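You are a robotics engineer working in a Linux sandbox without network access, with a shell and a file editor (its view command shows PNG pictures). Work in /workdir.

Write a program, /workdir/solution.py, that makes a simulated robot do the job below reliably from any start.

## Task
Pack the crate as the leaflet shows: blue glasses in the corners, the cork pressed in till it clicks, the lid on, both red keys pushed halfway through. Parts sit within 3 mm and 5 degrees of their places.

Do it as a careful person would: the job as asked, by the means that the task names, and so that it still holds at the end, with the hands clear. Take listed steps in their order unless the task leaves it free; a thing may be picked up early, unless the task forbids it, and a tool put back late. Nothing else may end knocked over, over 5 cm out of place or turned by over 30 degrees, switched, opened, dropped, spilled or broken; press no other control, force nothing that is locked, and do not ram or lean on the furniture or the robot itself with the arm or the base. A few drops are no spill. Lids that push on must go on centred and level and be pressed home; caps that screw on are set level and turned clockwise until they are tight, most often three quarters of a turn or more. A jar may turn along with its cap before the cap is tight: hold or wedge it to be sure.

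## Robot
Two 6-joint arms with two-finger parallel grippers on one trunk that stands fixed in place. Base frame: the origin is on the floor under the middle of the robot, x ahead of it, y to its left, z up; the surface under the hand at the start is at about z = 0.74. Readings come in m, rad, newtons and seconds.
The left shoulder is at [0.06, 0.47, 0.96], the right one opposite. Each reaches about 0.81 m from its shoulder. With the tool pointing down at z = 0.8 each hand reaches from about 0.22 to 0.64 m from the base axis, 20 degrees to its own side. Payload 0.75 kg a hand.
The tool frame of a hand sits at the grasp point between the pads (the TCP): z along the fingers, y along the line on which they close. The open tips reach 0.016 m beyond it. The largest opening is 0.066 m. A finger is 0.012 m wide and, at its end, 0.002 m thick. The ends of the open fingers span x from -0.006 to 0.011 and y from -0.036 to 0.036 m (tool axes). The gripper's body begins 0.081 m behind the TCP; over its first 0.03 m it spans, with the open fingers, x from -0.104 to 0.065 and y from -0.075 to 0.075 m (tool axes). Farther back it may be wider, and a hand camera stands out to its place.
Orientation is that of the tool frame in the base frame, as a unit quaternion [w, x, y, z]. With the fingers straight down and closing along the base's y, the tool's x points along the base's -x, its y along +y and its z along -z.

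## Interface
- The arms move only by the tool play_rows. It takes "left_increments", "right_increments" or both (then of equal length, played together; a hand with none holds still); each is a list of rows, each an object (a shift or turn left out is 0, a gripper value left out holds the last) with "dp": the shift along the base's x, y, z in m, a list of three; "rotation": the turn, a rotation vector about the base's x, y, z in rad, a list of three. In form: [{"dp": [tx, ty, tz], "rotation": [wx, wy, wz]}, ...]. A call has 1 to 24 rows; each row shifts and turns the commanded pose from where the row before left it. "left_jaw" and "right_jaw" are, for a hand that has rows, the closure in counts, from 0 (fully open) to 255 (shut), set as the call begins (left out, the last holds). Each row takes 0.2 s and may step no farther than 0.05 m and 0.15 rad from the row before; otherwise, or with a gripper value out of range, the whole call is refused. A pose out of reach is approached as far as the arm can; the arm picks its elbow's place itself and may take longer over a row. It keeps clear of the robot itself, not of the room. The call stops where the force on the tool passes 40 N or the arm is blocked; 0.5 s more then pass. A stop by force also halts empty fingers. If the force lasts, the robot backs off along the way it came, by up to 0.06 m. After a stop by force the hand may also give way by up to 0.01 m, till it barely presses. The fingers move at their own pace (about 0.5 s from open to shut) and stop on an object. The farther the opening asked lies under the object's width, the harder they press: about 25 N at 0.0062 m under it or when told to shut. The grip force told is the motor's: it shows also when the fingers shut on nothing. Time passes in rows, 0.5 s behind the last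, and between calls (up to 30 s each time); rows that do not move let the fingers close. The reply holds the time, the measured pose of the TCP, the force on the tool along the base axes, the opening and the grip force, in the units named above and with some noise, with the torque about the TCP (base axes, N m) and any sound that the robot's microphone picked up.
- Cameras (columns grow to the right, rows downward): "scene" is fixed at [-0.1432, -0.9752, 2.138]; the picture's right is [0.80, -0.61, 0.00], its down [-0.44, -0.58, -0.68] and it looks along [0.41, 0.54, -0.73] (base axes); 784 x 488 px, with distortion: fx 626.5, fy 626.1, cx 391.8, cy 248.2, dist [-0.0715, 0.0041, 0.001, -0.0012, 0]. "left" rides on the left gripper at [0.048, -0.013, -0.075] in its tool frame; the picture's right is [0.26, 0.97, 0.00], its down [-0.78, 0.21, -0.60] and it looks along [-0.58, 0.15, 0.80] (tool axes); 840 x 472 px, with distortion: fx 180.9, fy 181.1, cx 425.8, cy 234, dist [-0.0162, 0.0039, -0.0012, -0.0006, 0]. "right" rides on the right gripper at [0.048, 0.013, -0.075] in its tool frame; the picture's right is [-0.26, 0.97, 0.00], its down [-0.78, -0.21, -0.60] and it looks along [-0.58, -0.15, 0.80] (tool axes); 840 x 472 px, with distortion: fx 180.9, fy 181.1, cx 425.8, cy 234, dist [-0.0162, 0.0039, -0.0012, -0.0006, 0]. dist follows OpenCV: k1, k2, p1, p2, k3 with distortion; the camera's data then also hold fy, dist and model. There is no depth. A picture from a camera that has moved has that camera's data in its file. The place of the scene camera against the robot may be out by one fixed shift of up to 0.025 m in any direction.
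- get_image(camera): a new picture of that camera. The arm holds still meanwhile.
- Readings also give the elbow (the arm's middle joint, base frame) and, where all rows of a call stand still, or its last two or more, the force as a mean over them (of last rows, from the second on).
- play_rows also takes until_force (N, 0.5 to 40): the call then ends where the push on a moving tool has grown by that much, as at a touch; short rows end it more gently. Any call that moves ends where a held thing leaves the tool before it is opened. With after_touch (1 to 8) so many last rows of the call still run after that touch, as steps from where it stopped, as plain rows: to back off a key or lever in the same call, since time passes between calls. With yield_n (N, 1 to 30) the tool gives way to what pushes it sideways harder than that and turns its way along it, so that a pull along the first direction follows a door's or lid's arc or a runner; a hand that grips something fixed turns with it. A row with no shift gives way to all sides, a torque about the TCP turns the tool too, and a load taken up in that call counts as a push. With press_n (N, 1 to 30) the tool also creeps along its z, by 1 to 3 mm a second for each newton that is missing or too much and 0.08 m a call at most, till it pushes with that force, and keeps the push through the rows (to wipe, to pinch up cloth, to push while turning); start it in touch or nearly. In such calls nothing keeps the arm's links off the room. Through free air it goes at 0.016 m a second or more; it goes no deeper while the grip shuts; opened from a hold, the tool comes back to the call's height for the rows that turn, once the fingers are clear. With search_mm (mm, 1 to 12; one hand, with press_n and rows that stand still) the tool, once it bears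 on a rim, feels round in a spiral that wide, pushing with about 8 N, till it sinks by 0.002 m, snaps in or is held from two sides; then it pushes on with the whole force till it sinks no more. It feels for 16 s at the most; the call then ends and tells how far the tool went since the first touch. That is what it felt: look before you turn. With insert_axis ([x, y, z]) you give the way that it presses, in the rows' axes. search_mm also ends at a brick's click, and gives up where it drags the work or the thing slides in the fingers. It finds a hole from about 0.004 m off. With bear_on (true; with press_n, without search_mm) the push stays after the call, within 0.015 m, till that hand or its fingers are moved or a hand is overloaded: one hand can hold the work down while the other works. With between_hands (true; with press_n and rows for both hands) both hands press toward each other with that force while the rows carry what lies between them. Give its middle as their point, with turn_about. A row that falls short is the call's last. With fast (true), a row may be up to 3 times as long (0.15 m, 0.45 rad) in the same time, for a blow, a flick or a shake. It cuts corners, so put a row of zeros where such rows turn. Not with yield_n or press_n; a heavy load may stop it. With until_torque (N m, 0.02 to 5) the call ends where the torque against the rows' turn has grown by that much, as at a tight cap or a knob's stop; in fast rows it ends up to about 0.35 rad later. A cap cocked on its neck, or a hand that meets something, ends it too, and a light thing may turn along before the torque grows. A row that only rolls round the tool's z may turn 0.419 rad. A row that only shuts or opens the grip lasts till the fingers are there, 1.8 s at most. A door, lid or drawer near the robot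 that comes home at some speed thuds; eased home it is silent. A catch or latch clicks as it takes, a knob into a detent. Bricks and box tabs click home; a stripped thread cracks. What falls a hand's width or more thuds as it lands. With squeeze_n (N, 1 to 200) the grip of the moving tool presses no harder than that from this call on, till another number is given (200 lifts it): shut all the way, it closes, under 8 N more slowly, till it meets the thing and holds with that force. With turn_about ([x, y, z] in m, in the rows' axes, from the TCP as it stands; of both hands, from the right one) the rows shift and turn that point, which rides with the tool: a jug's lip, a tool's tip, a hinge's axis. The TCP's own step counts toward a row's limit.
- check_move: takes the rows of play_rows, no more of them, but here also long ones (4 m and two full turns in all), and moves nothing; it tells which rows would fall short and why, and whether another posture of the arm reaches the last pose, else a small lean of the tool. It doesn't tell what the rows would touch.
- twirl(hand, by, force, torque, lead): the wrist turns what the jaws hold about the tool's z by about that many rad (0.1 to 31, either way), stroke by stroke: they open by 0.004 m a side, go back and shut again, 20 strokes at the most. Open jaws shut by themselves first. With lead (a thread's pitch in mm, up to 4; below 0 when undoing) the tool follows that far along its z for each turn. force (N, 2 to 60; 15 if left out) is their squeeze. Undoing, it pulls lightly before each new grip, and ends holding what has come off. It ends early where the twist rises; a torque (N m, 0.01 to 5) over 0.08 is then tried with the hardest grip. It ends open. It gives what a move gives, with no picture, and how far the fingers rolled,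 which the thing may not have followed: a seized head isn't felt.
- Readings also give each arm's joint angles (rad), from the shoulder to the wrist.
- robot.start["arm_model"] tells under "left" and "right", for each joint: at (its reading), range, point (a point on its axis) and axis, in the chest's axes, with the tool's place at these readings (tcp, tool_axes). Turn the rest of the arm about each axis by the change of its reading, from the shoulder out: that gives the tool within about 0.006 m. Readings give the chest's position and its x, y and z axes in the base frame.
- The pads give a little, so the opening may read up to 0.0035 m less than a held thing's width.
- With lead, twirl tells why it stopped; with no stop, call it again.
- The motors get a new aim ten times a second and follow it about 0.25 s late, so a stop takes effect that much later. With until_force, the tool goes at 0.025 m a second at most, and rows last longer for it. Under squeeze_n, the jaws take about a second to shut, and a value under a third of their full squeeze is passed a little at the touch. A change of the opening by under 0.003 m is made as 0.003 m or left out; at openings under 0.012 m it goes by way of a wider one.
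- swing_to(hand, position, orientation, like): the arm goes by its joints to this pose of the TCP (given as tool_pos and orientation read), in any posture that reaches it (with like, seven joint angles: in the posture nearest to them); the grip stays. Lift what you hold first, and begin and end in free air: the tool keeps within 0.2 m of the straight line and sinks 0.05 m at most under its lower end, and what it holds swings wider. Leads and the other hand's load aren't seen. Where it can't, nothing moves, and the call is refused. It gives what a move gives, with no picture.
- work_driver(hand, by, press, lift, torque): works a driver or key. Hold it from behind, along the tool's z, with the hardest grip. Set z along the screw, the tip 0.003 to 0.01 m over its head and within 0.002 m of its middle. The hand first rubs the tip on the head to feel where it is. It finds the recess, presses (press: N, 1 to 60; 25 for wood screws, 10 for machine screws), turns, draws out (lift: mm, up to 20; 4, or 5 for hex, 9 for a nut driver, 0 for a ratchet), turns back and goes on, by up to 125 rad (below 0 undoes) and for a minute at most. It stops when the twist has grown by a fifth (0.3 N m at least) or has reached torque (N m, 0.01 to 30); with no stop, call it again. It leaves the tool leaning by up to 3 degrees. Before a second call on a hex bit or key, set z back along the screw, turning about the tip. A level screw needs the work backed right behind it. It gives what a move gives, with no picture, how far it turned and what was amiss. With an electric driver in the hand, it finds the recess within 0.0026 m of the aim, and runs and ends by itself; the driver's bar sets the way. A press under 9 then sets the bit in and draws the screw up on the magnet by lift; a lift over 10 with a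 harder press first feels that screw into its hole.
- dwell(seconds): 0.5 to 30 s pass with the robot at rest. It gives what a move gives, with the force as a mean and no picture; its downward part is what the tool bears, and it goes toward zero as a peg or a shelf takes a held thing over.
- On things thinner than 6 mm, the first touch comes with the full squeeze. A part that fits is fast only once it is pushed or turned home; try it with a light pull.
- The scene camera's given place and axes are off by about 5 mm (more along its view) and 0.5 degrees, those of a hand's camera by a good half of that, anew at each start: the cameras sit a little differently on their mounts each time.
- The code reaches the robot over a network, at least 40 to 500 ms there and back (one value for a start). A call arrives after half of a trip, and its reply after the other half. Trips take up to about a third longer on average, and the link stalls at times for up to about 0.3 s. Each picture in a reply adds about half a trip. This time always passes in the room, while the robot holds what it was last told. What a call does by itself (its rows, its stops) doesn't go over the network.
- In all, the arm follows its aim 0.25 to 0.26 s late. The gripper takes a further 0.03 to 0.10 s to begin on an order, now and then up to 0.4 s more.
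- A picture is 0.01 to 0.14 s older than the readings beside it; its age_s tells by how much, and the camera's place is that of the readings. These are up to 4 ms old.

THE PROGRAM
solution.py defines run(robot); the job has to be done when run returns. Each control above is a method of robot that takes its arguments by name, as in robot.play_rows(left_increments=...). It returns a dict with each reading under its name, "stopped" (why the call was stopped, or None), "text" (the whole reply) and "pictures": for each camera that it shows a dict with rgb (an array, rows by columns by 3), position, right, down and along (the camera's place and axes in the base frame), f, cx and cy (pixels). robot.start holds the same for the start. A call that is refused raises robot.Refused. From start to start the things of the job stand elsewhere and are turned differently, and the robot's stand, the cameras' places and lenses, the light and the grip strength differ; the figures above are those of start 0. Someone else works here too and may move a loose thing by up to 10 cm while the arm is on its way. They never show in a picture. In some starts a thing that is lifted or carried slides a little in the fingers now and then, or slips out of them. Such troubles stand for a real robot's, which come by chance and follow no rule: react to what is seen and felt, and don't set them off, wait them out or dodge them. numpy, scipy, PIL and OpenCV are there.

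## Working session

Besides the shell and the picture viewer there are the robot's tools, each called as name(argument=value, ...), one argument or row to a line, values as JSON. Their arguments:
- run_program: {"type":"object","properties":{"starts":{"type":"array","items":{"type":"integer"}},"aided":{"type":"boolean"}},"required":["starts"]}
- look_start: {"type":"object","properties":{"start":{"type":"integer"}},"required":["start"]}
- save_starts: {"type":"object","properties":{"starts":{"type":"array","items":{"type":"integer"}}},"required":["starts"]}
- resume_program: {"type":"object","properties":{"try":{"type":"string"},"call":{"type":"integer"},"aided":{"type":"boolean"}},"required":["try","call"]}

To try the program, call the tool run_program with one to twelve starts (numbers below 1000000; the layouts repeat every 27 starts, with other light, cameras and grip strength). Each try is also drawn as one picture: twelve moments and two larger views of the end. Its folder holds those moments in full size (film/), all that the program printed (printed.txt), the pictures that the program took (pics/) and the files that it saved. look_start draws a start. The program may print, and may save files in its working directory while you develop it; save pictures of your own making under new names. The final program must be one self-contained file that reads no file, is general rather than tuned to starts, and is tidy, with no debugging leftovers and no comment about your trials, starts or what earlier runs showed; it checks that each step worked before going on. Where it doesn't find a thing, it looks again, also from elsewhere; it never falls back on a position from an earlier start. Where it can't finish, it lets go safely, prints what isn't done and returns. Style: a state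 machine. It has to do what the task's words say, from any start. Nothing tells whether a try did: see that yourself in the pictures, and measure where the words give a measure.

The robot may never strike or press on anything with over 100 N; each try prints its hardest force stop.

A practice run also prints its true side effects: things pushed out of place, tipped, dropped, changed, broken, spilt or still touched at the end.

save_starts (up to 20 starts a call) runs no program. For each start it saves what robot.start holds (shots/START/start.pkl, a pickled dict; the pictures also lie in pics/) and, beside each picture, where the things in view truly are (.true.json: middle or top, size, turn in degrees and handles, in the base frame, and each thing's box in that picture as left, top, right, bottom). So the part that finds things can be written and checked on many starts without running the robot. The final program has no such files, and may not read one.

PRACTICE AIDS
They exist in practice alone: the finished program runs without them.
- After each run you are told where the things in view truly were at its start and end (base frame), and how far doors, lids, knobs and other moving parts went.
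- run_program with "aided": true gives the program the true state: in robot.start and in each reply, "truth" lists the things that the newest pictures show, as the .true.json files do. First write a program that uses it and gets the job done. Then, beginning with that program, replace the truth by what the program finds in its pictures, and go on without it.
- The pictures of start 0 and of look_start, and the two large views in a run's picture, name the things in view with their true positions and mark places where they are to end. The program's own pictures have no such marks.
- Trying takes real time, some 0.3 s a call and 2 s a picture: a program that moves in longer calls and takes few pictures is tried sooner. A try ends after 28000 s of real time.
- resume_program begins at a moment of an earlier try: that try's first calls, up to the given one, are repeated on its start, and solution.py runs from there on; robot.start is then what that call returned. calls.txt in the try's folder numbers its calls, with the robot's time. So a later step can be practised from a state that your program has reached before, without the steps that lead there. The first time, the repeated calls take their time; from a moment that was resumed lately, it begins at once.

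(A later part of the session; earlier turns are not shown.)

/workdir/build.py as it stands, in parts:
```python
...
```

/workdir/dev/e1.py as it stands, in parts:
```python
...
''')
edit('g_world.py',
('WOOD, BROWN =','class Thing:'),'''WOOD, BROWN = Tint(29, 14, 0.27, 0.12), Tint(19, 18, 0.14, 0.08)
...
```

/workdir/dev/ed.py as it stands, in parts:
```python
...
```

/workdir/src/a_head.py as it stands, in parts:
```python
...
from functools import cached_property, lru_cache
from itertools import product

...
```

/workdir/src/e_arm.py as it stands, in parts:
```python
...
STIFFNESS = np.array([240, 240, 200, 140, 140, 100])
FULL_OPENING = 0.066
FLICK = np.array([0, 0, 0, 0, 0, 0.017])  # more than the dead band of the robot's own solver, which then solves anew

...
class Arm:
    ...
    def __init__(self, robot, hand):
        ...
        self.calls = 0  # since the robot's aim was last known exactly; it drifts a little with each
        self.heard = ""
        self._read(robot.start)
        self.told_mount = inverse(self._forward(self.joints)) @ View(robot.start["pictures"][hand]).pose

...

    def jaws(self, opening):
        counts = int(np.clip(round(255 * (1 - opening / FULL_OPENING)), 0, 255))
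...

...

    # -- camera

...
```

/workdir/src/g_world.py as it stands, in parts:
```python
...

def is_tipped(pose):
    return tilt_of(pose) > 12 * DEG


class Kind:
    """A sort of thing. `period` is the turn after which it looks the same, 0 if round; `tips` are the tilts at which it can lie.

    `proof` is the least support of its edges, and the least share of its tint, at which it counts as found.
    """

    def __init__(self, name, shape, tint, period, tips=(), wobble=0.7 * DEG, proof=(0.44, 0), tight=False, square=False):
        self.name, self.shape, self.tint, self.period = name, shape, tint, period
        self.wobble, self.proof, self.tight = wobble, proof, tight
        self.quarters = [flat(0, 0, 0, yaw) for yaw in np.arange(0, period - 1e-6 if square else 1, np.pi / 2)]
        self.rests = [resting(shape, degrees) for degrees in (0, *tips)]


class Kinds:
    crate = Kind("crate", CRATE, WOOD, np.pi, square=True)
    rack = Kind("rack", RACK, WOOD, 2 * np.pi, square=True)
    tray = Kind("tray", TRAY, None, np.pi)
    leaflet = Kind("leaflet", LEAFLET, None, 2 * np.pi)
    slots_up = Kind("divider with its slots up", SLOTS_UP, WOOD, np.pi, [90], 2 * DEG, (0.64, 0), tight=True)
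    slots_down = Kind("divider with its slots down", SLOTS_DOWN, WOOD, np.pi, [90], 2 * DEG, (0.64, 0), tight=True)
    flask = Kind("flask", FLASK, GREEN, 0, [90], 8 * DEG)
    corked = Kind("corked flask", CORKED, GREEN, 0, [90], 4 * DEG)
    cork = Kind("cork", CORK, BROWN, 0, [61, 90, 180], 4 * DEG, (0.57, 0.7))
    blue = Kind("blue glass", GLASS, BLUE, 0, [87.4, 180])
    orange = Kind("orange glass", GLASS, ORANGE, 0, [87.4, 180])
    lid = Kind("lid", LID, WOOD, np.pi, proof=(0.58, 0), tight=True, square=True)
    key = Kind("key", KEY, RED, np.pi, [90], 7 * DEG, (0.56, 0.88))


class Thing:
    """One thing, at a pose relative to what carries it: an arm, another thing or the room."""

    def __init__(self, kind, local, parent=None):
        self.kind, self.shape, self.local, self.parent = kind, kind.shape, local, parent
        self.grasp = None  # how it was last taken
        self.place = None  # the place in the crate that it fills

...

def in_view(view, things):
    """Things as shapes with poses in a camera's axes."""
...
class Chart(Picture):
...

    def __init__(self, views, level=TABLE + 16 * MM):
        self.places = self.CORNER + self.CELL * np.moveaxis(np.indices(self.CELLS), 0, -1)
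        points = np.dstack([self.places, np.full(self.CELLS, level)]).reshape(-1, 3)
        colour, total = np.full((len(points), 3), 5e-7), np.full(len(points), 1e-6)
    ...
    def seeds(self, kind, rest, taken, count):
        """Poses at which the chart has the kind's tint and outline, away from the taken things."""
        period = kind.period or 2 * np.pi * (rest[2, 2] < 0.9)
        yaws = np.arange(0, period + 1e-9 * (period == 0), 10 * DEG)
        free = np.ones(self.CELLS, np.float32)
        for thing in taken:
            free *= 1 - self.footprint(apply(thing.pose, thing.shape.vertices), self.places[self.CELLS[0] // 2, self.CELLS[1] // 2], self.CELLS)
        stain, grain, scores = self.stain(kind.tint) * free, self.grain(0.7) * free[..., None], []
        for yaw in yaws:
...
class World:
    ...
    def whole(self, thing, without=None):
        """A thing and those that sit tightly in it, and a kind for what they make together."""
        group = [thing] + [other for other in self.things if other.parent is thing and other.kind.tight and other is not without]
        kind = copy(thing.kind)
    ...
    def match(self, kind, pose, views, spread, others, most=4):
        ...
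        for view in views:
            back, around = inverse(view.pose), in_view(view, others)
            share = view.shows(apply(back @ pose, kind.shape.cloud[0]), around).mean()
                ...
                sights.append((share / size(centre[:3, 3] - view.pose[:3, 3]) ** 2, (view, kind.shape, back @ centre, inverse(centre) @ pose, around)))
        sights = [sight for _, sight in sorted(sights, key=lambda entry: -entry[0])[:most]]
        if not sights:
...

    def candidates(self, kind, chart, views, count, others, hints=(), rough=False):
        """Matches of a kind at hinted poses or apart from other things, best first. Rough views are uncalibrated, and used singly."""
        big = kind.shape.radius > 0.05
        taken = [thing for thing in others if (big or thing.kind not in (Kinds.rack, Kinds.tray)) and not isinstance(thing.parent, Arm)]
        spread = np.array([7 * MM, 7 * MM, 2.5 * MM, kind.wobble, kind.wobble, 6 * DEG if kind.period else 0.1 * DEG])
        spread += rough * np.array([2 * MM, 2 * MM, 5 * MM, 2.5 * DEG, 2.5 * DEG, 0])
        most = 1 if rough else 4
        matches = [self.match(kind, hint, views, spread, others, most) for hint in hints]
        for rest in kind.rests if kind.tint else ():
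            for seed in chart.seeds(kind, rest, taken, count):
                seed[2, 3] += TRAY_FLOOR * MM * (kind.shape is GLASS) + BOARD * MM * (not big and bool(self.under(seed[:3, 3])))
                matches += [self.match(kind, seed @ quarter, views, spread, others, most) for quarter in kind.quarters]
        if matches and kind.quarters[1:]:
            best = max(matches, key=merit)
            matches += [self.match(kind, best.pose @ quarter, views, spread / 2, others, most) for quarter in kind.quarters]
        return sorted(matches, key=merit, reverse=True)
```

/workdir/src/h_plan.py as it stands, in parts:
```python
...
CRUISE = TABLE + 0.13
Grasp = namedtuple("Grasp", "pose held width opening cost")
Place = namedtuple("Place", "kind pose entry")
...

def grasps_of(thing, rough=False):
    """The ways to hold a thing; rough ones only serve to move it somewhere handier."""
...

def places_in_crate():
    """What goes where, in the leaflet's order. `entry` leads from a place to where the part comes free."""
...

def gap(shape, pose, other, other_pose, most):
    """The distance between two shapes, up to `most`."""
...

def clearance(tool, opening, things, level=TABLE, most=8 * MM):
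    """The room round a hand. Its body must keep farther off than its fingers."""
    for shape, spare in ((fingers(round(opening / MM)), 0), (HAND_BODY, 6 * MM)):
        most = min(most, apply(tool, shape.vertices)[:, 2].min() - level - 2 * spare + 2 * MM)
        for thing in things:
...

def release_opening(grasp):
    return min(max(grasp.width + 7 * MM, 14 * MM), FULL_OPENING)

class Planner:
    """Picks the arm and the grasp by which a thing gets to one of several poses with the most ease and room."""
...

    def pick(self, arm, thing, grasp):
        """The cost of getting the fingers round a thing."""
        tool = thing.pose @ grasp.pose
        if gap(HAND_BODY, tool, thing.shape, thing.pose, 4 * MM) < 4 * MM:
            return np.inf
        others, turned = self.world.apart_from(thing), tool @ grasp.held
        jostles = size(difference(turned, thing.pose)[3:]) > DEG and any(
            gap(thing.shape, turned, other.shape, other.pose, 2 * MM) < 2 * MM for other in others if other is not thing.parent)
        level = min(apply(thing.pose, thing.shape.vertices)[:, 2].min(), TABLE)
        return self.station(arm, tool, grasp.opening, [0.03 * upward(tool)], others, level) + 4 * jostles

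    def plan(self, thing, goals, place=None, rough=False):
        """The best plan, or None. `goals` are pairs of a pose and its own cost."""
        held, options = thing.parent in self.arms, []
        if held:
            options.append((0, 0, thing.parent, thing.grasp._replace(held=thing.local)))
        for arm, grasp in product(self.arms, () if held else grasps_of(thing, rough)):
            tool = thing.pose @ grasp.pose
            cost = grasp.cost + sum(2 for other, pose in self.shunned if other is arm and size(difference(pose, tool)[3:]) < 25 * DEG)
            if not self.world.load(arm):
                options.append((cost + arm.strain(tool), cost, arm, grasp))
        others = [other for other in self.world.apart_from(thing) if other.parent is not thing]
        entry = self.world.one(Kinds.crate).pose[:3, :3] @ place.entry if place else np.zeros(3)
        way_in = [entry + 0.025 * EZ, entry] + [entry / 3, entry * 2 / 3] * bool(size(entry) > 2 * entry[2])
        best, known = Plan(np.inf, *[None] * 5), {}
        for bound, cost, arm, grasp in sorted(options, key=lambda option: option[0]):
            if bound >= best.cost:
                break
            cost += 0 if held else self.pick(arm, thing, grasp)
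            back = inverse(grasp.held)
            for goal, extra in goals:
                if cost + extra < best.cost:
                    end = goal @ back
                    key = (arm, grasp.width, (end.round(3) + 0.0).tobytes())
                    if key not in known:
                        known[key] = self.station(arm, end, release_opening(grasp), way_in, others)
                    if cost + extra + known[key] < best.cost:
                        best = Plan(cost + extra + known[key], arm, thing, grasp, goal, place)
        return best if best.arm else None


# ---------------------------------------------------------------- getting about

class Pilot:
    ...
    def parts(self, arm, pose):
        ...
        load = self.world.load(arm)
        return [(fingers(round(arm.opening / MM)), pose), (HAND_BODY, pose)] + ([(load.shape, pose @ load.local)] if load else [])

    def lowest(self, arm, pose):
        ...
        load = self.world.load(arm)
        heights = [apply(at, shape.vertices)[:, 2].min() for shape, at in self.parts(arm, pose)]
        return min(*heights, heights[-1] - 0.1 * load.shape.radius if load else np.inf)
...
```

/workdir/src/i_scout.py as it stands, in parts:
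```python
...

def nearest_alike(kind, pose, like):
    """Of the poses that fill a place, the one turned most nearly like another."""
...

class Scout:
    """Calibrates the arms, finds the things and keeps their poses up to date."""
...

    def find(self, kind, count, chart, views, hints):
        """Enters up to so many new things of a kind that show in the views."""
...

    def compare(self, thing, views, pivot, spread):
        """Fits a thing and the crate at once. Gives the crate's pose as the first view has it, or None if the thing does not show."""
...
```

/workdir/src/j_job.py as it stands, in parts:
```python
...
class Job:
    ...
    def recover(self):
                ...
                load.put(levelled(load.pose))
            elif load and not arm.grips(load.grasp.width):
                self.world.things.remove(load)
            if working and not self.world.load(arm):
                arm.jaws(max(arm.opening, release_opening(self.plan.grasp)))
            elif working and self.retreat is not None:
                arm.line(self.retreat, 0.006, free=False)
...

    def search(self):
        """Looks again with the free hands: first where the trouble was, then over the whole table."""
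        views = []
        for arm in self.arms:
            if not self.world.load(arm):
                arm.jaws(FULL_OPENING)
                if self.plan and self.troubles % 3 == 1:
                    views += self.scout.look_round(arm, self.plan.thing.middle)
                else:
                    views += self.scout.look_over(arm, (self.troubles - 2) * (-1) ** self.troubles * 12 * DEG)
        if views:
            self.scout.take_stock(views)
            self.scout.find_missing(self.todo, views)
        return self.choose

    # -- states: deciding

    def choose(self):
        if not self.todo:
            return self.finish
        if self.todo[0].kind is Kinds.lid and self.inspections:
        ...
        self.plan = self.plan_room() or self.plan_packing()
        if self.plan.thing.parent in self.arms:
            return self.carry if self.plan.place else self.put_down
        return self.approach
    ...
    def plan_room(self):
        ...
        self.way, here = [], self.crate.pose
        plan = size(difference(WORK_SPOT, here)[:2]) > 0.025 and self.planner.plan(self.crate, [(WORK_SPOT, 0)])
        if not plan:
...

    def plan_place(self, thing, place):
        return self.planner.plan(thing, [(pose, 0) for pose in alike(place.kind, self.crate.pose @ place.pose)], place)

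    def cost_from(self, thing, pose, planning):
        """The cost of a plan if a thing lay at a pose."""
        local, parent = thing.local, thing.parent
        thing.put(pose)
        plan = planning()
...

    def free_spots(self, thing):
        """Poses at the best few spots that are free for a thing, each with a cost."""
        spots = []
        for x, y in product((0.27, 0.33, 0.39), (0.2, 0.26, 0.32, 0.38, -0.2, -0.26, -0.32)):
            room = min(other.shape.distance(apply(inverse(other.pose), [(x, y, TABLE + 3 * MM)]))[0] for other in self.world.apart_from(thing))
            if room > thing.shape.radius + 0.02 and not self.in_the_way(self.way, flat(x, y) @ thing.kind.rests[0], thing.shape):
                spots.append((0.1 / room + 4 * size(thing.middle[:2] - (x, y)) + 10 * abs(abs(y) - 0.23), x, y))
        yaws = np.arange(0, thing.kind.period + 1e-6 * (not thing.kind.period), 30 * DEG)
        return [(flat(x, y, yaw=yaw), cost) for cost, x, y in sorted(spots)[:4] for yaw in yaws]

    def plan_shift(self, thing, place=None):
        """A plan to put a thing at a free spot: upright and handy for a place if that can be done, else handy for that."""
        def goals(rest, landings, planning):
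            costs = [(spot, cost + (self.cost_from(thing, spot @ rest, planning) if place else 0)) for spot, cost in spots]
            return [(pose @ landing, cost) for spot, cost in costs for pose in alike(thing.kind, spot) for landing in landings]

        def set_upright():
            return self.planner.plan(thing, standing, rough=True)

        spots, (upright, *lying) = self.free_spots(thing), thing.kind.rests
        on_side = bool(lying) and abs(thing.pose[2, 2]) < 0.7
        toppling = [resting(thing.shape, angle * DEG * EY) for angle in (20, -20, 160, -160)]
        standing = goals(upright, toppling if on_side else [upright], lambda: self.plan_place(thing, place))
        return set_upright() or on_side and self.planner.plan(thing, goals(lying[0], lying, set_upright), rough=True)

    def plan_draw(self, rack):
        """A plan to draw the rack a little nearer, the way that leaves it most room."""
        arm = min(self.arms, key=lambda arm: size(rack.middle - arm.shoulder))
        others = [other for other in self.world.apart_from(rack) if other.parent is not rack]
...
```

```bash
cd /workdir/dev && cat > e2.py <<'EOF'
from ed import edit
edit('a_head.py','from itertools import product','from itertools import chain, product')
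edit('e_arm.py',
('    def jaws(self, opening):','    # -- camera'),'''    def jaws(self, opening, squeeze=FULL_SQUEEZE):
        options = {self.hand + "_jaw": int(np.clip(round(255 * (1 - opening / FULL_OPENING)), 0, 255))}
        if squeeze != self.squeeze:
            options["squeeze_n"] = self.squeeze = squeeze
        self._send([self.aim] * 4, **options)

    def grips(self, width):
        return max(width - 4 * MM, 0.6 * MM) < self.opening < width + 3.5 * MM

''',
'FULL_OPENING = 0.066\n','FULL_OPENING, FULL_SQUEEZE = 0.066, 200\n',
'        self.heard = ""\n','        self.heard, self.squeeze = "", FULL_SQUEEZE\n')
edit('g_world.py',
('def is_tipped(pose):','def in_view('),'''def is_tipped(pose):
    return tilt_of(pose) > 25 * DEG


def nearest_alike(kind, pose, like):
    """Of the poses that fill a place, the one turned most nearly like another."""
    angle = yaw_of(inverse(pose) @ like)
    return pose @ flat(0, 0, 0, angle - wrap(angle, kind.period) if kind.period else angle)


def squared(kind, pose):
    """Of the poses that look the same, one that is upright or tipped about its y axis."""
    if kind.shape is KEY and pose[2, 2] < 0:
        pose = pose @ frame(rotation=about_y(np.pi))
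    downward = frame(rotation=about_y(np.pi / 2 if pose[2, 2] > -0.9 else np.pi))
    return nearest_alike(kind, pose, downward) if is_tipped(pose) else pose


class Kind:
    """A sort of thing. `period` is the turn after which it looks the same, 0 if round; `tips` are the tilts at which it can lie.

    `proof` is the least support of its edges, and the least share of its tint, at which it counts as found.
    `doubles` are the turns about its middle by which a fit may be wrong and still look nearly right.
    """

    def __init__(self, name, shape, tint, period, tips=(), wobble=0.7 * DEG, proof=(0.44, 0), tight=False, doubles=((180, 0, 0),)):
        self.name, self.shape, self.tint, self.period = name, shape, tint, period
        self.wobble, self.proof, self.tight = wobble, proof, tight
        self.rests = [resting(shape, degrees) for degrees in (0, *tips)]
        self.doubles = [frame(shape.middle, turn(np.array(degrees) * DEG)) @ frame(-shape.middle) for degrees in doubles]

    def guesses(self, pose):
        return [pose] + [squared(self, pose @ double) for double in self.doubles]


class Kinds:
    crate = Kind("crate", CRATE, WOOD, np.pi, doubles=[(0, 0, 90)])
    rack = Kind("rack", RACK, WOOD, 2 * np.pi, doubles=[(0, 0, 90), (0, 0, 180), (0, 0, -90)])
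    tray = Kind("tray", TRAY, None, np.pi)
    leaflet = Kind("leaflet", LEAFLET, None, 2 * np.pi)
    slots_up = Kind("divider with its slots up", SLOTS_UP, None, np.pi, [45, 90], 2 * DEG, (0.64, 0), tight=True)
    slots_down = Kind("divider with its slots down", SLOTS_DOWN, None, np.pi, [45, 90], 2 * DEG, (0.64, 0), tight=True)
    flask = Kind("flask", FLASK, GREEN, 0, [90], 8 * DEG)
    corked = Kind("corked flask", CORKED, GREEN, 0, [90], 4 * DEG)
    cork = Kind("cork", CORK, BROWN, 0, [61, 90], 4 * DEG, (0.57, 0.7))
    blue = Kind("blue glass", GLASS, BLUE, 0, [87.4])
    orange = Kind("orange glass", GLASS, ORANGE, 0, [87.4])
    lid = Kind("lid", LID, WOOD, np.pi, proof=(0.58, 0), tight=True, doubles=[(0, 0, 90)])
    key = Kind("key", KEY, RED, np.pi, [90], 7 * DEG, (0.56, 0.88), doubles=[(0, 90, 0)])


Part = namedtuple("Part", "shape pose")


class Thing:
    """One thing, at a pose relative to what carries it: an arm, another thing or the room."""

    def __init__(self, kind, local, parent=None):
        self.kind, self.shape, self.local, self.parent = kind, kind.shape, local, parent
        self.grasp = None  # how it was last taken
        self.place = None  # the place in the crate that it fills

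    @property
    def pose(self):
        return self.local if self.parent is None else self.parent.pose @ self.local

    @property
    def middle(self):
        return apply(self.pose, self.shape.middle)

    @property
    def tight(self):
        """Whether it sits in the slots of another thing."""
        return self.kind.tight and isinstance(self.parent, Thing) and tilt_of(self.local) < 6 * DEG

    def put(self, pose, parent=None):
        self.local, self.parent = pose if parent is None else inverse(parent.pose) @ pose, parent


def gap(shape, pose, other, other_pose, most):
    """The distance between two shapes, up to `most`."""
    between = inverse(pose) @ other_pose
    if size(apply(between, other.middle) - shape.middle) < shape.radius + other.radius + most:
        for solid, points in ((shape, apply(between, other.wire)), (other, apply(inverse(between), shape.wire))):
            points = points[((points > solid.low - most) & (points < solid.high + most)).all(1)]
            if len(points):
                most = min(most, solid.distance(points).min())
    return most


def foot(shape, pose):
    """The height of a shape's lowest point."""
    return apply(pose, shape.vertices)[:, 2].min()


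def shown(view, shape, pose, others):
    """The share of a shape that a view shows."""
    return view.shows(apply(inverse(view.pose) @ pose, shape.cloud[0]), in_view(view, others)).mean()


''',
'''    def __init__(self, views, level=TABLE + 16 * MM):
        self.places = self.CORNER + self.CELL * np.moveaxis(np.indices(self.CELLS), 0, -1)
''','''    def __init__(self, views, level=TABLE + 16 * MM):
        self.level, self.places = level, self.CORNER + self.CELL * np.moveaxis(np.indices(self.CELLS), 0, -1)
''',
'''        period = kind.period or 2 * np.pi * (rest[2, 2] < 0.9)
        yaws = np.arange(0, period + 1e-9 * (period == 0), 10 * DEG)
''','''        yaws = np.arange(0, np.pi if is_tipped(rest) else kind.period + 1e-9, 10 * DEG)
''',
'self.stain(kind.tint) * free','self.stain(kind.tint or WOOD) * free',
'other.parent is thing and other.kind.tight and','other.parent is thing and other.tight and',
('''            back, around = inverse(view.pose), in_view(view, others)''','''        sights = [sight for'''),'''            back, share = inverse(view.pose), shown(view, kind.shape, pose, others)
            if share > 0.15:
                sight = view, kind.shape, back @ centre, inverse(centre) @ pose, in_view(view, others)
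                sights.append((share / size(centre[:3, 3] - view.pose[:3, 3]) ** 2, sight))
''',
('    def candidates(',None),'''    def candidates(self, kind, chart, views, count, others, hints=(), rough=False):
        """Matches of an upright kind at hinted poses or apart from other things, best first. Rough views are uncalibrated, and used singly."""
        big = kind.shape.radius > 0.05
        taken = [thing for thing in others if (big or thing.kind not in (Kinds.rack, Kinds.tray)) and not isinstance(thing.parent, Arm)]
        spread = np.array([7 * MM, 7 * MM, 2.5 * MM, kind.wobble, kind.wobble, 6 * DEG if kind.period else 0.1 * DEG])
        spread += rough * np.array([2 * MM, 2 * MM, 5 * MM, 2.5 * DEG, 2.5 * DEG, 0])
        most = 1 if rough else 4
        matches = [self.match(kind, hint, views, spread, others, most) for hint in hints]
        for seed in chart.seeds(kind, kind.rests[0], taken, count) if kind.tint else ():
            seed[2, 3] += TRAY_FLOOR * MM * (kind.shape is GLASS) + BOARD * MM * (not big and bool(self.under(seed[:3, 3])))
            matches += [self.match(kind, guess, views, spread, others, most) for guess in (kind.guesses(seed) if kind.period else [seed])]
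        if matches and big and kind.tint:
            matches += [self.match(kind, guess, views, spread / 2, others, most) for guess in kind.guesses(max(matches, key=merit).pose)]
        return sorted(matches, key=merit, reverse=True)

    def fallen(self, kind, chart, views, count):
        """Matches of a kind that lies anyhow, at about the chart's level, best first. They rest on something, and show well."""
        ground, matches = chart.level - 16 * MM, []
        taken = [thing for thing in self.things if foot(thing.shape, thing.pose) < chart.level and thing.middle[2] > ground + 15 * MM]
        for rest in kind.rests:
            for seed in chart.seeds(kind, rest, taken, count):
                for guess in kind.guesses(shifted(seed, (ground - TABLE + 4 * MM) * EZ)):
                    match = self.match(kind, guess, views, np.repeat([8 * MM, 12 * DEG], 3), self.things)
                    matches.append(self.match(kind, match.pose, views, np.repeat([3 * MM, 4 * DEG], 3), self.things))

        def plausible(pose):
            space = min([foot(kind.shape, pose) - TABLE] + [gap(kind.shape, pose, other.shape, other.pose, 0.02) for other in self.things])
            return -6 * MM < space < 8 * MM and max(shown(view, kind.shape, pose, self.things) for view in views) > 0.6

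        return sorted((match for match in matches if match.count > 40 and plausible(match.pose)), key=merit, reverse=True)
''')
edit('h_plan.py',
'"pose held width opening cost")','"pose held width opening cost squeeze", defaults=[FULL_SQUEEZE])',
('def grasps_of(','def places_in_crate'),'''def grasps_of(thing):
    """The ways to hold a thing for its place, deep in the fingers if there is room."""
    kind, all_round = thing.kind, range(0, 360, 15)
    if kind is Kinds.key:
        return grasps_at([(0, -17, 0), (0, 17, 0)], (90, -90), range(-20, 50, 10), 12, 30) if thing.pose[2, 2] > 0.7 else []
    if kind is Kinds.crate:
        return grasps_at([(-85.5, 0, 39), (85.5, 0, 39)], (90, -90), range(0, 45, 10), 9, 28)
    if kind is Kinds.rack:
        return grasps_at([(x, 0, 17) for x in RACK_SLOTS], (90, -90), range(0, 35, 10), 16, 28)
    if kind is Kinds.lid:
        return [grasp for twist, along in product(range(-36, 37, 12), (-10, 0, 10))
                for grasp in grasps_at([(along, 0, 23)], (0, 180), range(0, 54, 4), 18, 40 + abs(twist) / 2, (twist / 15) ** 2 + abs(along) / 4, twist)]
    if kind in (Kinds.flask, Kinds.corked):
        return grasps_at([(0, 0, 52.5)], all_round, range(0, 25, 10), 24.8, 44)
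    if kind is Kinds.cork:
        return grasps_at([(0, 0, 15)], all_round, range(0, 25, 10), 24.8, 42)
    if kind.shape is GLASS:
        return [grasp for height, opening, cost in ((50, 56, 0), (58, 56, 3), (58, 49, 5))
                for grasp in grasps_at([(0, 0, height)], all_round, range(0, 45, 10), 40.5, opening, cost)]
    return [grasp for height, cost in ((25, 0), (30, 2)) for grasp in grasps_at([(0, 0, height)], (90, -90), range(-20, 45, 10), 3, 20, cost)]


def rough_grasps_of(thing):
    """The ways to hold a thing from above however it lies; they serve to move it somewhere handier, or to turn it over."""
    kind, tilt, leans = thing.kind, np.arctan2(-thing.pose[2, 0], thing.pose[2, 2]), range(-45, 55, 5)
    if kind is Kinds.key:
        upright = thing.pose[2, 2] > 0.7
        base = np.eye(4) if upright else frame(rotation=about_y(-np.pi / 2))
        grasps = grasps_at([(0, 0, 2)], (0, 180), leans, 54, 66, 0.5, base=base)
        for twist in range(-45, 46, 15):
            grasps += grasps_at([(0, 0, 0)], (90, -90), range(0, 55, 5), 12 if upright else 16, 32 + abs(twist) / 3, (twist / 25) ** 2, twist, base)
        return grasps
    if not is_tipped(thing.pose) or kind is Kinds.lid:
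        return grasps_at([(0, 0, 15)], range(0, 360, 15), range(0, 45, 10), 24.8, 42) if kind is Kinds.cork else grasps_of(thing)
    if kind.period:
        base = frame(kind.shape.middle, about_y(-np.pi / 2))
        grasps = [grasp for along, lean, height in product((-44, 0, 44), range(0, 45, 10), (2, 4))
                  for grasp in grasps_at([(0, along, height)], (90, -90), [lean], 42, 56, height + lean * abs(along) / 200, base=base)]
        return [grasp._replace(squeeze=10) for grasp in grasps]
    girths = ([(24, 38, 0.3), (36, 39, 0), (48, 40, 0.3), (58, 41, 1)] if kind.shape is GLASS
              else [(14, 24.8, 0)] if kind is Kinds.cork else [(24, 46.6, 0), (52, 24.8, 2)])
    return [grasp for (height, width, cost), (spare, tight) in product(girths, ((15, 0), (7, 2)))
            for grasp in grasps_at([(0, 0, 0)], (0, 180), leans, width, width + spare, cost + tight, base=frame(height * MM * EZ, about_y(-tilt)))]


''',
('def gap(','def clearance('),'',
'apply(tool, shape.vertices)[:, 2].min() - level','foot(shape, tool) - level',
('def release_opening(','class Planner'),'''def hand_at(pose, opening):
    return [Part(fingers(round(opening / MM)), pose), Part(HAND_BODY, pose)]


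def release_opening(grasp, place):
    """How far the fingers open to let go; in the crate there is little room."""
    return max(grasp.width + 7 * MM, 14 * MM) if place else grasp.opening


''',
('    def pick(self','# ---------------------------------------------------------------- getting about'),'''    def pick(self, arm, thing, grasp):
        """The cost of getting the fingers round a thing. As a last resort they may roll a toppled neighbour aside."""
        tool = thing.pose @ grasp.pose
        if gap(HAND_BODY, tool, thing.shape, thing.pose, 4 * MM) < 4 * MM:
            return np.inf
        others, turned = self.world.apart_from(thing), tool @ grasp.held
        jostles = size(difference(turned, thing.pose)[3:]) > DEG and any(
            gap(thing.shape, turned, other.shape, other.pose, 2 * MM) < 2 * MM for other in others if other is not thing.parent)
        firm = [other for other in others if other.kind.period or not is_tipped(other.pose)]
        holder = hand_at(thing.parent.pose, thing.parent.opening) if thing.parent in self.arms else []
        level, above = min(foot(thing.shape, thing.pose), TABLE), [0.03 * upward(tool)]
        cost = self.station(arm, tool, grasp.opening, above, others + holder, level)
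        if np.isinf(cost) and firm != others and clearance(shifted(tool, 9 * MM * EZ), grasp.opening, others, level) > 0:
            cost = 10 + self.station(arm, tool, grasp.opening, above, firm + holder, level)
        return cost + 4 * jostles

    def plan(self, thing, goals, grasps, place=None):
        """The best plan, or None. `goals` are pairs of a pose and its own cost. A held thing is taken over only with the grasps given."""
        options = [(0, 0, arm, thing.grasp._replace(held=thing.local)) for arm in self.arms if thing.parent is arm]
        for arm, grasp in product([arm for arm in self.arms if not self.world.load(arm)], grasps):
            tool = thing.pose @ grasp.pose
            cost = grasp.cost + sum(2 for other, pose in self.shunned if other is arm and size(difference(pose, tool)[3:]) < 25 * DEG)
            options.append((cost + arm.strain(tool), cost, arm, grasp))
        others = [other for other in self.world.apart_from(thing) if other.parent is not thing]
        entry = self.world.one(Kinds.crate).pose[:3, :3] @ place.entry if place else np.zeros(3)
        way_in = [entry + 0.025 * EZ, entry] + [entry / 3, entry * 2 / 3] * bool(size(entry) > 2 * entry[2])
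        best, known, poses = Plan(np.inf, *[None] * 5), {}, np.reshape([goal for goal, _ in goals], (-1, 4, 4))
        for bound, cost, arm, grasp in sorted(options, key=lambda option: option[0]):
            if bound >= best.cost:
                break
            ends, opening = poses @ inverse(grasp.held), release_opening(grasp, place)
            sound = np.flatnonzero((ends[:, 2, 2] < -0.4) & (abs(ends[:, 2, 1]) < np.where(poses[:, 2, 3] > CRUISE, 0.8, 0.3)))
            if len(sound) and thing.parent is not arm:
                cost += self.pick(arm, thing, grasp)
            for end, (goal, extra) in ((ends[k], goals[k]) for k in sound):
                if cost + extra < best.cost:
                    key = (arm, opening, (end.round(3) + 0.0).tobytes())
                    if key not in known:
                        known[key] = self.station(arm, end, opening, way_in, others)
                    if cost + extra + known[key] < best.cost:
                        best = Plan(cost + extra + known[key], arm, thing, grasp, goal, place)
        return best if best.arm else None


''',
'''[(fingers(round(arm.opening / MM)), pose), (HAND_BODY, pose)] + ([(load.shape, pose @ load.local)] if load else [])''','''hand_at(pose, arm.opening) + ([Part(load.shape, pose @ load.local)] if load else [])''',
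'''heights = [apply(at, shape.vertices)[:, 2].min() for shape, at in self.parts(arm, pose)]''','''heights = [foot(*part) for part in self.parts(arm, pose)]''')
edit('i_scout.py',
('def nearest_alike(','class Scout'),'',
('    def find(self, kind','    def compare('),'''    def enter(self, kind, places, matches):
        """Enters things of a kind where the matches are convincing, as long as the places lack some."""
        for match in matches:
            middle = apply(match.pose, kind.shape.middle)
            known = [thing for thing in self.world.things if thing.kind not in (Kinds.rack, Kinds.tray)]
            if (kind in self.world.missing(places) and match.support > kind.proof[0] and match.tint > max(kind.proof[1], 0.3 if match.support > 0.6 else 0.55)
                    and all(thing.shape.distance(apply(inverse(thing.pose), [middle]))[0] > 3 * MM for thing in known)):
                self.world.add(kind, match.pose).put(squared(kind, match.pose), self.world.under(middle))
                note("found", kind.name, round(match.support, 2), round(match.tint, 2), middle / MM, round(tilt_of(match.pose) / DEG))

    def take_stock(self, views):
        """Checks the things that the views should show; forgets those that have gone, and finds the crate and the rack anew."""
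        def in_sight(thing):
            others = self.world.apart_from(*self.world.whole(thing)[0])
            return any(size(thing.middle - view.pose[:3, 3]) < 0.36 and shown(view, thing.shape, thing.pose, others) > 0.4 for view in views)

        loose = [thing for thing in self.world.apart_from(*self.world.all(Kinds.tray, Kinds.leaflet)) if not (thing.place or thing.tight or thing.parent in self.arms)]
        gone = [thing for thing in loose if in_sight(thing) and not self.track(thing, views, 1.5)]
        self.world.things = [thing for thing in self.world.things if thing not in gone or thing.kind in (Kinds.crate, Kinds.rack)]
        for thing in self.world.all(Kinds.crate, Kinds.rack):
            if thing in gone:
                self.refind(thing, views)

    def find_missing(self, places, views):
        """Looks for a thing for each place that has none yet."""
        chart, crate, rack = Chart(views), self.world.one(Kinds.crate), self.world.one(Kinds.rack)
        for kind, count in self.world.missing(places).items():
            hints = [crate.pose @ places[0].pose] * (places[0].kind is kind) + [rack.pose @ slot for other, slot in RACKED if other is kind]
            self.enter(kind, places, self.world.candidates(kind, chart, views, count + 3, self.world.things, hints))
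        if not self.world.all(Kinds.tray):
            self.find_tray()

    def find_fallen(self, places, views):
        """Looks for missing things in any pose: on the table, and on top of the crate."""
        top = LID_TOP if any(lid.place for lid in self.world.all(Kinds.lid)) else WALL_TOP
        charts = [Chart(views, TABLE + (ground + 16) * MM) for ground in (0, top) if self.world.missing(places)]
        for kind, count in self.world.missing(places).items():
            matches = [match for chart in charts for match in self.world.fallen(kind, chart, views, count + 3)]
            self.enter(kind, places, sorted(matches, key=merit, reverse=True))

    # -- measuring

    def track(self, thing, views, doubt=1.0):
        """Brings a thing's pose up to date; tells whether it is still there."""
        thing = thing.parent if thing.tight else thing
        group, kind = self.world.whole(thing)
        tipped = is_tipped(thing.pose)
        turns = [4 * DEG] * 3 if tipped else [kind.wobble / 2] * 2 + [2 * DEG if kind.period else 0.1 * DEG]
        spread = doubt * np.array([3.5 * MM, 3.5 * MM, (2.5 if tipped else 1.5) * MM, *turns])
        unsure = tipped or kind.rests[1:] and thing.parent is not self.world.one(Kinds.crate)
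        matches = [self.world.match(kind, pose, views, spread, self.world.apart_from(*group)) for pose in (kind.guesses(thing.pose) if unsure else [thing.pose])]
        match = max(matches, key=lambda match: merit(match) + 0.03 * (match is matches[0]))
        step = difference(match.pose, thing.pose)
        note("  track", kind.name, *[round(m.support, 2) for m in matches], "tint", round(match.tint, 2), match.count, step[:3] / MM, step[3:] / DEG)
        if match.support < (0.56 if kind.shape.radius > 0.05 else 0.42) or match.tint < (0.2 if match.support > 0.55 else 0.45):
            return False
        pose = squared(kind, match.pose)
        lies_flat = thing.kind is Kinds.key and size(difference(settled(pose), pose)[3:]) < 5 * DEG
        thing.put(settled(pose) if lies_flat else pose, thing.parent)
        return True

''')
edit('j_job.py',
'''            elif load and not arm.grips(load.grasp.width):
                self.world.things.remove(load)
            if working and not self.world.load(arm):
                arm.jaws(max(arm.opening, release_opening(self.plan.grasp)))
''','''            elif load:
                arm.jaws(0, load.grasp.squeeze)
                self.world.things = self.world.apart_from(None if arm.grips(load.grasp.width) else load)
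            if working and not self.world.load(arm):
                arm.jaws(max(arm.opening, release_opening(self.plan.grasp, self.plan.place)))
''',
('    def search(self):','    # -- states: deciding'),'''    def search(self):
        """Looks again with the free hands: where the trouble was, and if need be over the whole table."""
        def update():
            self.scout.take_stock(views)
            self.scout.find_missing(self.todo, views)
            self.scout.find_fallen(self.todo, views)

        free, views = [arm for arm in self.arms if not self.world.load(arm)], []
        for arm in free:
            arm.jaws(FULL_OPENING)
            if self.plan and self.troubles % 3 == 1:
                views += self.scout.look_round(arm, self.plan.thing.middle)
        if views:
            update()
        if free and (not views or self.todo and self.todo[0].kind in self.world.missing(self.todo)):
            views += [view for arm in free for view in self.scout.look_over(arm, (self.troubles - 2) * (-1) ** self.troubles * 12 * DEG)]
            update()
        return self.choose

''',
'''        if self.plan.thing.parent in self.arms:
            return self.carry''','''        if self.plan.thing.parent is self.plan.arm:
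            return self.carry''',
'self.planner.plan(self.crate, [(WORK_SPOT, 0)])','self.planner.plan(self.crate, [(WORK_SPOT, 0)], grasps_of(self.crate))',
('    def plan_place(','    def cost_from('),'''    def plan_place(self, thing, place):
        """A plan to put a thing in a place. Only a divider that was picked up flat changes hands for it."""
        takeable = thing.parent not in self.arms or thing.grasp.squeeze < FULL_SQUEEZE
        goals = [(pose, 0) for pose in alike(place.kind, self.crate.pose @ place.pose)]
        return self.planner.plan(thing, goals, grasps_of(thing) if takeable else [], place)

''',
('    def free_spots(','    def plan_draw('),'''    def free_spots(self, thing):
        """The best few spots that are free for a thing, each with a cost."""
        spots = []
        for x, y in product((0.27, 0.33, 0.39), (0.2, 0.26, 0.32, 0.38, -0.2, -0.26, -0.32)):
            room = min(other.shape.distance(apply(inverse(other.pose), [(x, y, TABLE + 3 * MM)]))[0] for other in self.world.apart_from(thing))
            if room > thing.shape.radius + 0.02 and not self.in_the_way(self.way, flat(x, y) @ thing.kind.rests[0], thing.shape):
                spots.append((0.1 / room + 4 * size(thing.middle[:2] - (x, y)) + 10 * abs(abs(y) - 0.23), x, y))
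        return [(flat(x, y), cost) for cost, x, y in sorted(spots)[:4]]

    def plan_shift(self, thing, place=None):
        """A plan to put a thing at a free spot: upright and handy for a place if that can be done, else on its side and handy for that.

        A divider cannot stand alone; it is held out for the other hand instead.
        """
        def goals(rest, landings, planning):
            period = 2 * np.pi if is_tipped(rest) and kind is not Kinds.key else kind.period
            turned = [(spot @ flat(0, 0, 0, yaw), cost) for spot, cost in spots for yaw in np.arange(0, period or 1e-6, 30 * DEG)]
            costs = [(spot, cost + (self.cost_from(thing, spot @ rest, planning) if place else 0)) for spot, cost in turned]
            return [(pose @ resting(thing.shape, degrees), cost + extra)
                    for spot, cost in costs for pose in (alike(kind, spot) if period < 2 * np.pi else [spot]) for degrees, extra in landings]

        def plan(goals):
            return self.planner.plan(thing, goals, grasps(thing) if thing.parent not in self.arms else [])

        def off_middle(thing):
            return [grasp for grasp in rough_grasps_of(thing) if abs(apply(grasp.pose, PAD)[1]) > 0.03]

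        kind, spots, grasps = thing.kind, self.free_spots(thing), rough_grasps_of
        tipped = bool(kind.rests[1:]) and (is_tipped(thing.pose) or thing.parent in self.arms and is_tipped(thing.grasp.pose @ frame(rotation=about_y(np.pi))))
        side = tilt_of(kind.rests[-1]) / DEG
        standing = [(0, 0)] + [(20, 1.5), (-20, 1.5)] * tipped + [(160, 1.5), (-160, 1.5)] * (tipped and kind is Kinds.key)
        return None

''')
EOF
echo
```

```text
(no output)
```

```bash
cd /workdir/dev && python - <<'EOF'
s=open('e2.py').read()
s=s[:s.index("edit('j_job.py',")]
def rep(a,b):
    global s
    assert s.count(a)==1,a
    s=s.replace(a,b)
rep('''    def jaws(self, opening, squeeze=FULL_SQUEEZE):
        options = {self.hand + "_jaw": int(np.clip(round(255 * (1 - opening / FULL_OPENING)), 0, 255))}
        if squeeze != self.squeeze:
            options["squeeze_n"] = self.squeeze = squeeze
        self._send([self.aim] * 4, **options)

    def grips(self, width):
        return max(width - 4 * MM, 0.6 * MM) < self.opening < width + 3.5 * MM
''','''    def jaws(self, opening, gently=False):
        options = {self.hand + "_jaw": int(np.clip(round(255 * (1 - opening / FULL_OPENING)), 0, 255))}
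        if gently != self.gentle:
            options["squeeze_n"], self.gentle = 10 if gently else 200, gently
        self._send([self.aim] * (8 if gently else 4), **options)

    def grips(self, width):
        return max(width - 4.5 * MM, 0.6 * MM) < self.opening < width + 3.5 * MM and self.reply[self.hand + "_finger_force"] > 3
''')
rep("""'FULL_OPENING = 0.066\\n','FULL_OPENING, FULL_SQUEEZE = 0.066, 200\\n',\n""","")
rep('self.heard, self.squeeze = "", FULL_SQUEEZE','self.heard, self.gentle = "", False')
rep('cost squeeze", defaults=[FULL_SQUEEZE])','cost edgewise", defaults=[False])')
rep(s[s.index('        grasps = [grasp for along, lean, height'):s.index('    girths = (')],'''        return [grasp._replace(edgewise=True) for along, lean in product((-44, 44), range(0, 45, 10))
                for grasp in grasps_at([(0, along, 2 + 5 * np.sin(lean * DEG))], (90, -90), [lean], 42, 56, lean / 8, base=base)]
''')
rep(s[s.index('        ground, matches = chart.level'):s.index('        def plausible')],'''        ground, matches = chart.level - 16 * MM, []
        taken = [thing for thing in self.things if thing.kind is kind or foot(thing.shape, thing.pose) < chart.level < thing.middle[2] - 4 * MM]
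        for rest in kind.rests:
            for seed in chart.seeds(kind, rest, taken, count, self.all(Kinds.crate) if ground > TABLE + MM else ()):
                seed[2, 3] += ground - TABLE + 4 * MM
                for guess in [seed, seed @ inverse(rest) @ flat(0, 0, 0, np.pi) @ rest] if is_tipped(rest) else kind.guesses(seed):
                    match = self.match(kind, guess, views, np.repeat([8 * MM, 12 * DEG], 3), self.things)
                    matches.append(self.match(kind, match.pose, views, np.repeat([3 * MM, 4 * DEG], 3), self.things))

''')
rep("""'self.stain(kind.tint) * free',""","""('    def seeds(','        yaws = np'),'''    def seeds(self, kind, rest, taken, count, over=()):
        \"\"\"Poses at which the chart has the kind's tint and outline: away from the taken things, and over some others.\"\"\"
''',
('        for thing in taken:','        stain, grain'),'''        for thing in (*taken, *over):
            covered = self.footprint(apply(thing.pose, thing.shape.vertices), self.places[self.CELLS[0] // 2, self.CELLS[1] // 2], self.CELLS)
            free *= covered if thing in over else 1 - covered
''',
'self.stain(kind.tint) * free',""")
s+='''edit('j_job.py',
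'PATIENCE = 6 ','OFFERS = [(flat(x, 0, CRUISE + 0.04, side * np.pi / 2) @ resting(SLOTS_UP, 45), 0) for x in (0.37, 0.42) for side in (-1, 1)]\\nPATIENCE = 8 ',
"""                self.world.things.remove(load)
            if working""","""                load.put(load.pose)
                self.world.things.remove(load)
            if working""",
'release_opening(self.plan.grasp)))','release_opening(self.plan.grasp, self.plan.place)))',
('    def search(self):','    # -- states: deciding'),\'\'\'    def search(self):
        """Looks again with the free hands: where the trouble was, and if need be over the whole table."""
        def update():
            self.scout.take_stock(views)
            self.scout.find_missing(self.todo, views)
            self.scout.find_fallen(self.todo, views)

        free, views = [arm for arm in self.arms if not self.world.load(arm)], []
        spot, turned = self.plan and self.plan.thing.middle, self.troubles // 2 * (-1) ** self.troubles * 12 * DEG
        for arm in free:
            arm.jaws(FULL_OPENING)
            views += self.scout.look_round(arm, spot, turned) if self.plan and self.troubles else []
        if views:
            update()
        if free and (not views or self.troubles > 1 or self.todo[0].kind in self.world.missing(self.todo)):
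            views += [view for arm in free for view in self.scout.look_over(arm, turned)]
            update()
        return self.choose

\'\'\',
"""        if self.plan.thing.parent in self.arms:
            return self.carry""","""        if self.plan.thing.parent is self.plan.arm:
            return self.carry""",
'self.planner.plan(self.crate, [(WORK_SPOT, 0)])','self.planner.plan(self.crate, [(WORK_SPOT, 0)], grasps_of(self.crate))',
('    def plan_place(','    def cost_from('),\'\'\'    def plan_place(self, thing, place):
        """A plan to put a thing in a place. Only a divider that was picked up flat changes hands for it."""
        goals = [(pose, 0) for pose in alike(place.kind, self.crate.pose @ place.pose)]
        return self.planner.plan(thing, goals, grasps_of(thing) if thing.parent not in self.arms or thing.grasp.edgewise else [], place)

\'\'\',
('        """Poses at the best few spots','        spots = []'),\'\'\'        """The best few spots that are free for a thing, each with a cost."""
\'\'\',
('        yaws = np.arange(0, thing.kind.period','    def plan_draw('),\'\'\'        return sorted(spots)[:4]

    def landings(self, thing, poses, outlook):
        """Goals at free spots. The thing comes to rest as in the first pose, also from the others; `outlook` plans what follows."""
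        kind, lying, goals = thing.kind, is_tipped(poses[0]), []
        for (cost, x, y), yaw in product(self.free_spots(thing), np.arange(0, (2 * np.pi if lying else kind.period or 1e-3) - 1e-6, 30 * DEG)):
            spot = flat(x, y, yaw=yaw)
            cost += self.cost_from(thing, spot @ poses[0], outlook) if outlook else 0
            for pose in poses:
                toppling = 4 * size(difference(settled(pose), pose)[3:])
                goals += [(turned @ pose, cost + toppling) for turned in ([spot] if lying else alike(kind, spot))]
        return goals

    def plan_shift(self, thing, place=None):
        """A plan to put a thing at a free spot: upright and handy for a place if that can be done, else on its side and handy for that.

        A divider cannot stand alone; it is held out for the other hand instead.
        """
        def plan(goals):
            return self.planner.plan(thing, goals, [] if thing.parent in self.arms else rough_grasps_of(thing))

        kind, side = thing.kind, tilt_of(thing.kind.rests[-1]) / DEG
        tipped = side > 0 and (thing.parent in self.arms or is_tipped(thing.pose))
        tilts = [0] + [20, -20] * tipped + [160, -160] * (tipped and kind is Kinds.key)
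        upright = OFFERS if tipped and kind.tight and place else self.landings(
            thing, [resting(kind.shape, degrees) for degrees in tilts], place and (lambda: self.plan_place(thing, place)))
        lying = [kind.rests[-1], flat(0, 0, 0, np.pi) @ resting(kind.shape, -side)]
        return plan(upright) or tipped and plan(self.landings(thing, lying, place and (lambda: plan(upright))))

\'\'\',
'return self.planner.plan(rack, goals)','return self.planner.plan(rack, goals, grasps_of(rack))',
('    def plan_packing(','    # -- states: taking'),\'\'\'    def plan_packing(self):
        """A plan that fills the next place, or else clears it, or else brings a thing for it within reach."""
        def distance(thing):
            return size((thing.middle - apply(self.crate.pose, place.pose[:3, 3]))[:2])

        place = self.todo[0]
        spare = sorted((thing for thing in self.world.apart_from(self.crate) if not thing.place), key=distance)
        loads = [thing for thing in spare if thing.parent in self.arms]
        blocking = [thing for thing in spare if thing.parent is self.crate and (is_tipped(thing.pose) or distance(thing) < place.kind.shape.high[1] + 0.02)]
        things = loads or blocking[:1] or [thing for thing in spare if thing.kind is place.kind]
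        if not things:
            raise Trouble(f"no {place.kind.name} is in sight")
        fitting = [thing for thing in things if thing.kind is place.kind]
        ready = [thing for thing in fitting if not (set(blocking) - {thing} or loads and self.troubles > 2)]
        neighbours = [other for other in spare if other.shape.radius < 0.05 and not loads and 0 < size(other.middle - things[0].middle) < 0.1]
        plans = chain((self.plan_place(thing, place) for thing in ready),
                      (self.plan_shift(thing, place if thing in fitting else None) for thing in things if not thing.tight or thing.parent is self.crate),
                      (self.plan_draw(thing.parent) for thing in things[:1] if thing.parent in self.world.all(Kinds.rack)),
                      (self.plan_shift(thing) for thing in neighbours))
        plan = next(filter(None, plans), None)
        if not plan:
            raise Trouble(f"the {things[0].kind.name} is out of reach")
        return plan

\'\'\',
('        self.pilot.park(self.pilot.other(arm))\\n        self.pilot.travel(arm, tool)\\n        arm.jaws(grasp','    def drag('),\'\'\'        if thing.parent not in self.arms:
            self.pilot.park(self.pilot.other(arm))
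        self.pilot.travel(arm, shifted(tool, 0.06 * upward(tool)), False)
        arm.jaws(grasp.opening)
        for doubt in (1.0, 0.6):
            if views:
                arm.line(shifted(tool, 0.03 * upward(tool)))
            views.append(self.pilot.look(arm))
            if not self.scout.track(thing, views, doubt):
                raise Trouble(f"the {thing.kind.name} is not where it was")
            tool, expected = thing.pose @ grasp.pose, tool
            if size(difference(tool, expected)[3:]) > 30 * DEG or np.isinf(self.planner.pick(arm, thing, grasp)):
                return self.choose
        return self.grip

    def grip(self):
        arm, thing, grasp = self.plan.arm, self.plan.thing, self.plan.grasp
        tool, source, former = thing.pose @ grasp.pose, thing.parent, thing.grasp
        arm.line(shifted(tool, 6 * MM * upward(tool)), 0.008)
        arm.creep(shifted(tool, -3 * MM * EZ * grasp.edgewise), PAD, 1.5 * MM)
        miss = difference(inverse(arm.pose) @ tool @ frame(PAD), frame(PAD))
        arm.jaws(0, grasp.edgewise)
        note("  shut", miss / U, "opening", round(arm.opening / MM, 1), arm.force)
        if not arm.grips(grasp.width):
            self.planner.shunned.append((arm, tool))
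            self.world.things = self.world.apart_from(thing if thing.tight else None)
            arm.jaws(grasp.opening)
            raise Trouble(f"the fingers missed the {thing.kind.name}")
        thing.local = frame(PAD) @ nudge(miss * (1, 0, 1, 0, 1, 0)) @ frame(-PAD) @ grasp.held
        thing.parent, thing.grasp, arm.heard = arm, grasp, ""
        if thing.kind in (Kinds.crate, Kinds.rack):
            return self.drag
        if source in self.arms:
            source.jaws(former.width + 7 * MM)
            source.line(source.pose @ frame(-0.05 * EZ), 0.01)
        if source is self.crate and self.plan.place:
            arm.line(shifted(arm.pose, self.entry), 0.006, free=False)
        arm.line(shifted(arm.pose, 0.025 * upward(arm.pose)), 0.008)
        return self.carry if self.plan.place else self.put_down

    def let_go(self):
        arm = self.plan.arm
        arm.jaws(release_opening(self.plan.grasp, self.plan.place))
        self.retreat = None
        arm.line(shifted(arm.pose, 0.03 * upward(arm.pose)), 0.008)

\'\'\',
"""    def put_down(self):
""",\'\'\'    def put_down(self):
        """Sets the thing in hand on the table; a goal in the air is where the other hand takes it."""
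\'\'\',
"""        arm.line(shifted(tool, 0.01 * EZ))
""","""        if goal[2, 3] > CRUISE:
            return self.choose
        arm.line(shifted(tool, 0.012 * EZ))
""",
'thing.put(settled(goal))','thing.put(squared(thing.kind, settled(goal)))',
'for factor in (doubt, 2.5):','for factor in (doubt, 2.5, 4):')
edit('i_scout.py','def look_round(self, arm, point):','def look_round(self, arm, point, turned):',
'for turned in (-30 * DEG, 30 * DEG) for view in self.pilot.look_at(arm, target, 0.28, turned)','for aside in (-30 * DEG, 30 * DEG) for view in self.pilot.look_at(arm, target, 0.28, turned + aside)')
'''
open('e2.py','w').write(s)
EOF
python e2.py && cd .. && python build.py dev/x3.py && python -c "import solution" && python -m pyflakes solution.py | head; cat dev/p1.py | head -60
```

```text
"""plans the whole job on the true layouts with ideal moves"""
from lib import *
import sys
note=lambda *w:0
def truth(s):
    T={}
    for f in glob.glob(f'/workdir/shots/{s}/pics/*.true.json'):
        for t in json.load(open(f))['things']: T[(t['name'],tuple(t['centre']))]=t
    return list(T.values())
def make(s):
    T=truth(s); g=lambda n:[t for t in T if t['name']==n]
    st=pickle.load(open(f'/workdir/shots/{s}/start.pkl','rb')); job=Job(FakeRobot(st)); W=job.world
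    P=lambda t,z=TABLE:flat(*t['centre'][:2],z,(t['yaw']+90)*DEG)
    job.crate=W.add(Kinds.crate,P(g('plywood crate')[0])); W.add(Kinds.lid,P(g('crate lid')[0]))
    rack=W.add(Kinds.rack,P(min(g('card divider'),key=lambda t:t['centre'][0]))@frame((-RACK_SLOTS[0]*MM,0,0)))
    for kind,x in zip([Kinds.slots_up]*2+[Kinds.slots_down]*2,RACK_SLOTS): W.add(kind,frame((x*MM,0,BOARD*MM)),rack)
    def add(kind,p): W.add(kind,p).put(p,W.under(p[:3,3]))
    f=g('green flask')[0]; add(Kinds.flask,P(f,f['centre'][2]-.029))
    for t in g('red lid key'): add(Kinds.key,P(t,t['centre'][2])@(frame(rotation=about_y(np.pi/2)) if 60<t['tilt']<120 else np.eye(4)))
    B=sorted(g('blue cordial glass'),key=lambda t:-t['centre'][1]); O=sorted(g('orange cordial glass'),key=lambda t:-t['centre'][1])
    for t in B: add(Kinds.blue,P(t,.744)); add(Kinds.orange,shifted(P(t,.744),np.subtract(O[0]['centre'],B[0]['centre'])))
    add(Kinds.cork,flat(.33,.45))
    W.add(Kinds.leaflet,flat(job.crate.pose[0,3]+.235,.14))
    for a in job.arms: a.joints=a.solve(job.pilot.home(a))
    job.inspections=0; job.scout.find_tray()
    return job
if __name__=='__main__':
  for s in map(int,sys.argv[1:]):
    job=make(s); out=[]; t0=time.time()
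    try:
        for _ in range(26):
            if not job.todo: break
            job.choose(); p=job.plan; tool=p.thing.pose@p.grasp.pose
            if p.cost>3 and p.thing.kind.period and p.thing.kind is not Kinds.slots_down or p.thing.kind is Kinds.lid or not p.place or p.thing.kind is Kinds.key: out.append('%s%s%s:%.1f/%d'%('' if p.place else '*',p.thing.kind.name.split()[-1],p.arm.hand[0].upper(),p.cost,np.arccos(-tool[2,2])/DEG))
            goal=p.goal
            if p.thing is job.crate and len(job.way)>1: out.append("via")
            if goal[2,2]<-.7: goal=goal@frame(rotation=about_y(np.pi))
            p.thing.put(goal,job.crate if p.place else None)
            if p.place: p.thing.place=job.todo.pop(0); job.moves=0
    except Trouble as e: out.append('TROUBLE '+str(e))
    print(s,'%.0fs'%(time.time()-t0),*out,flush=True)
python3.13: No module named pyflakes
```

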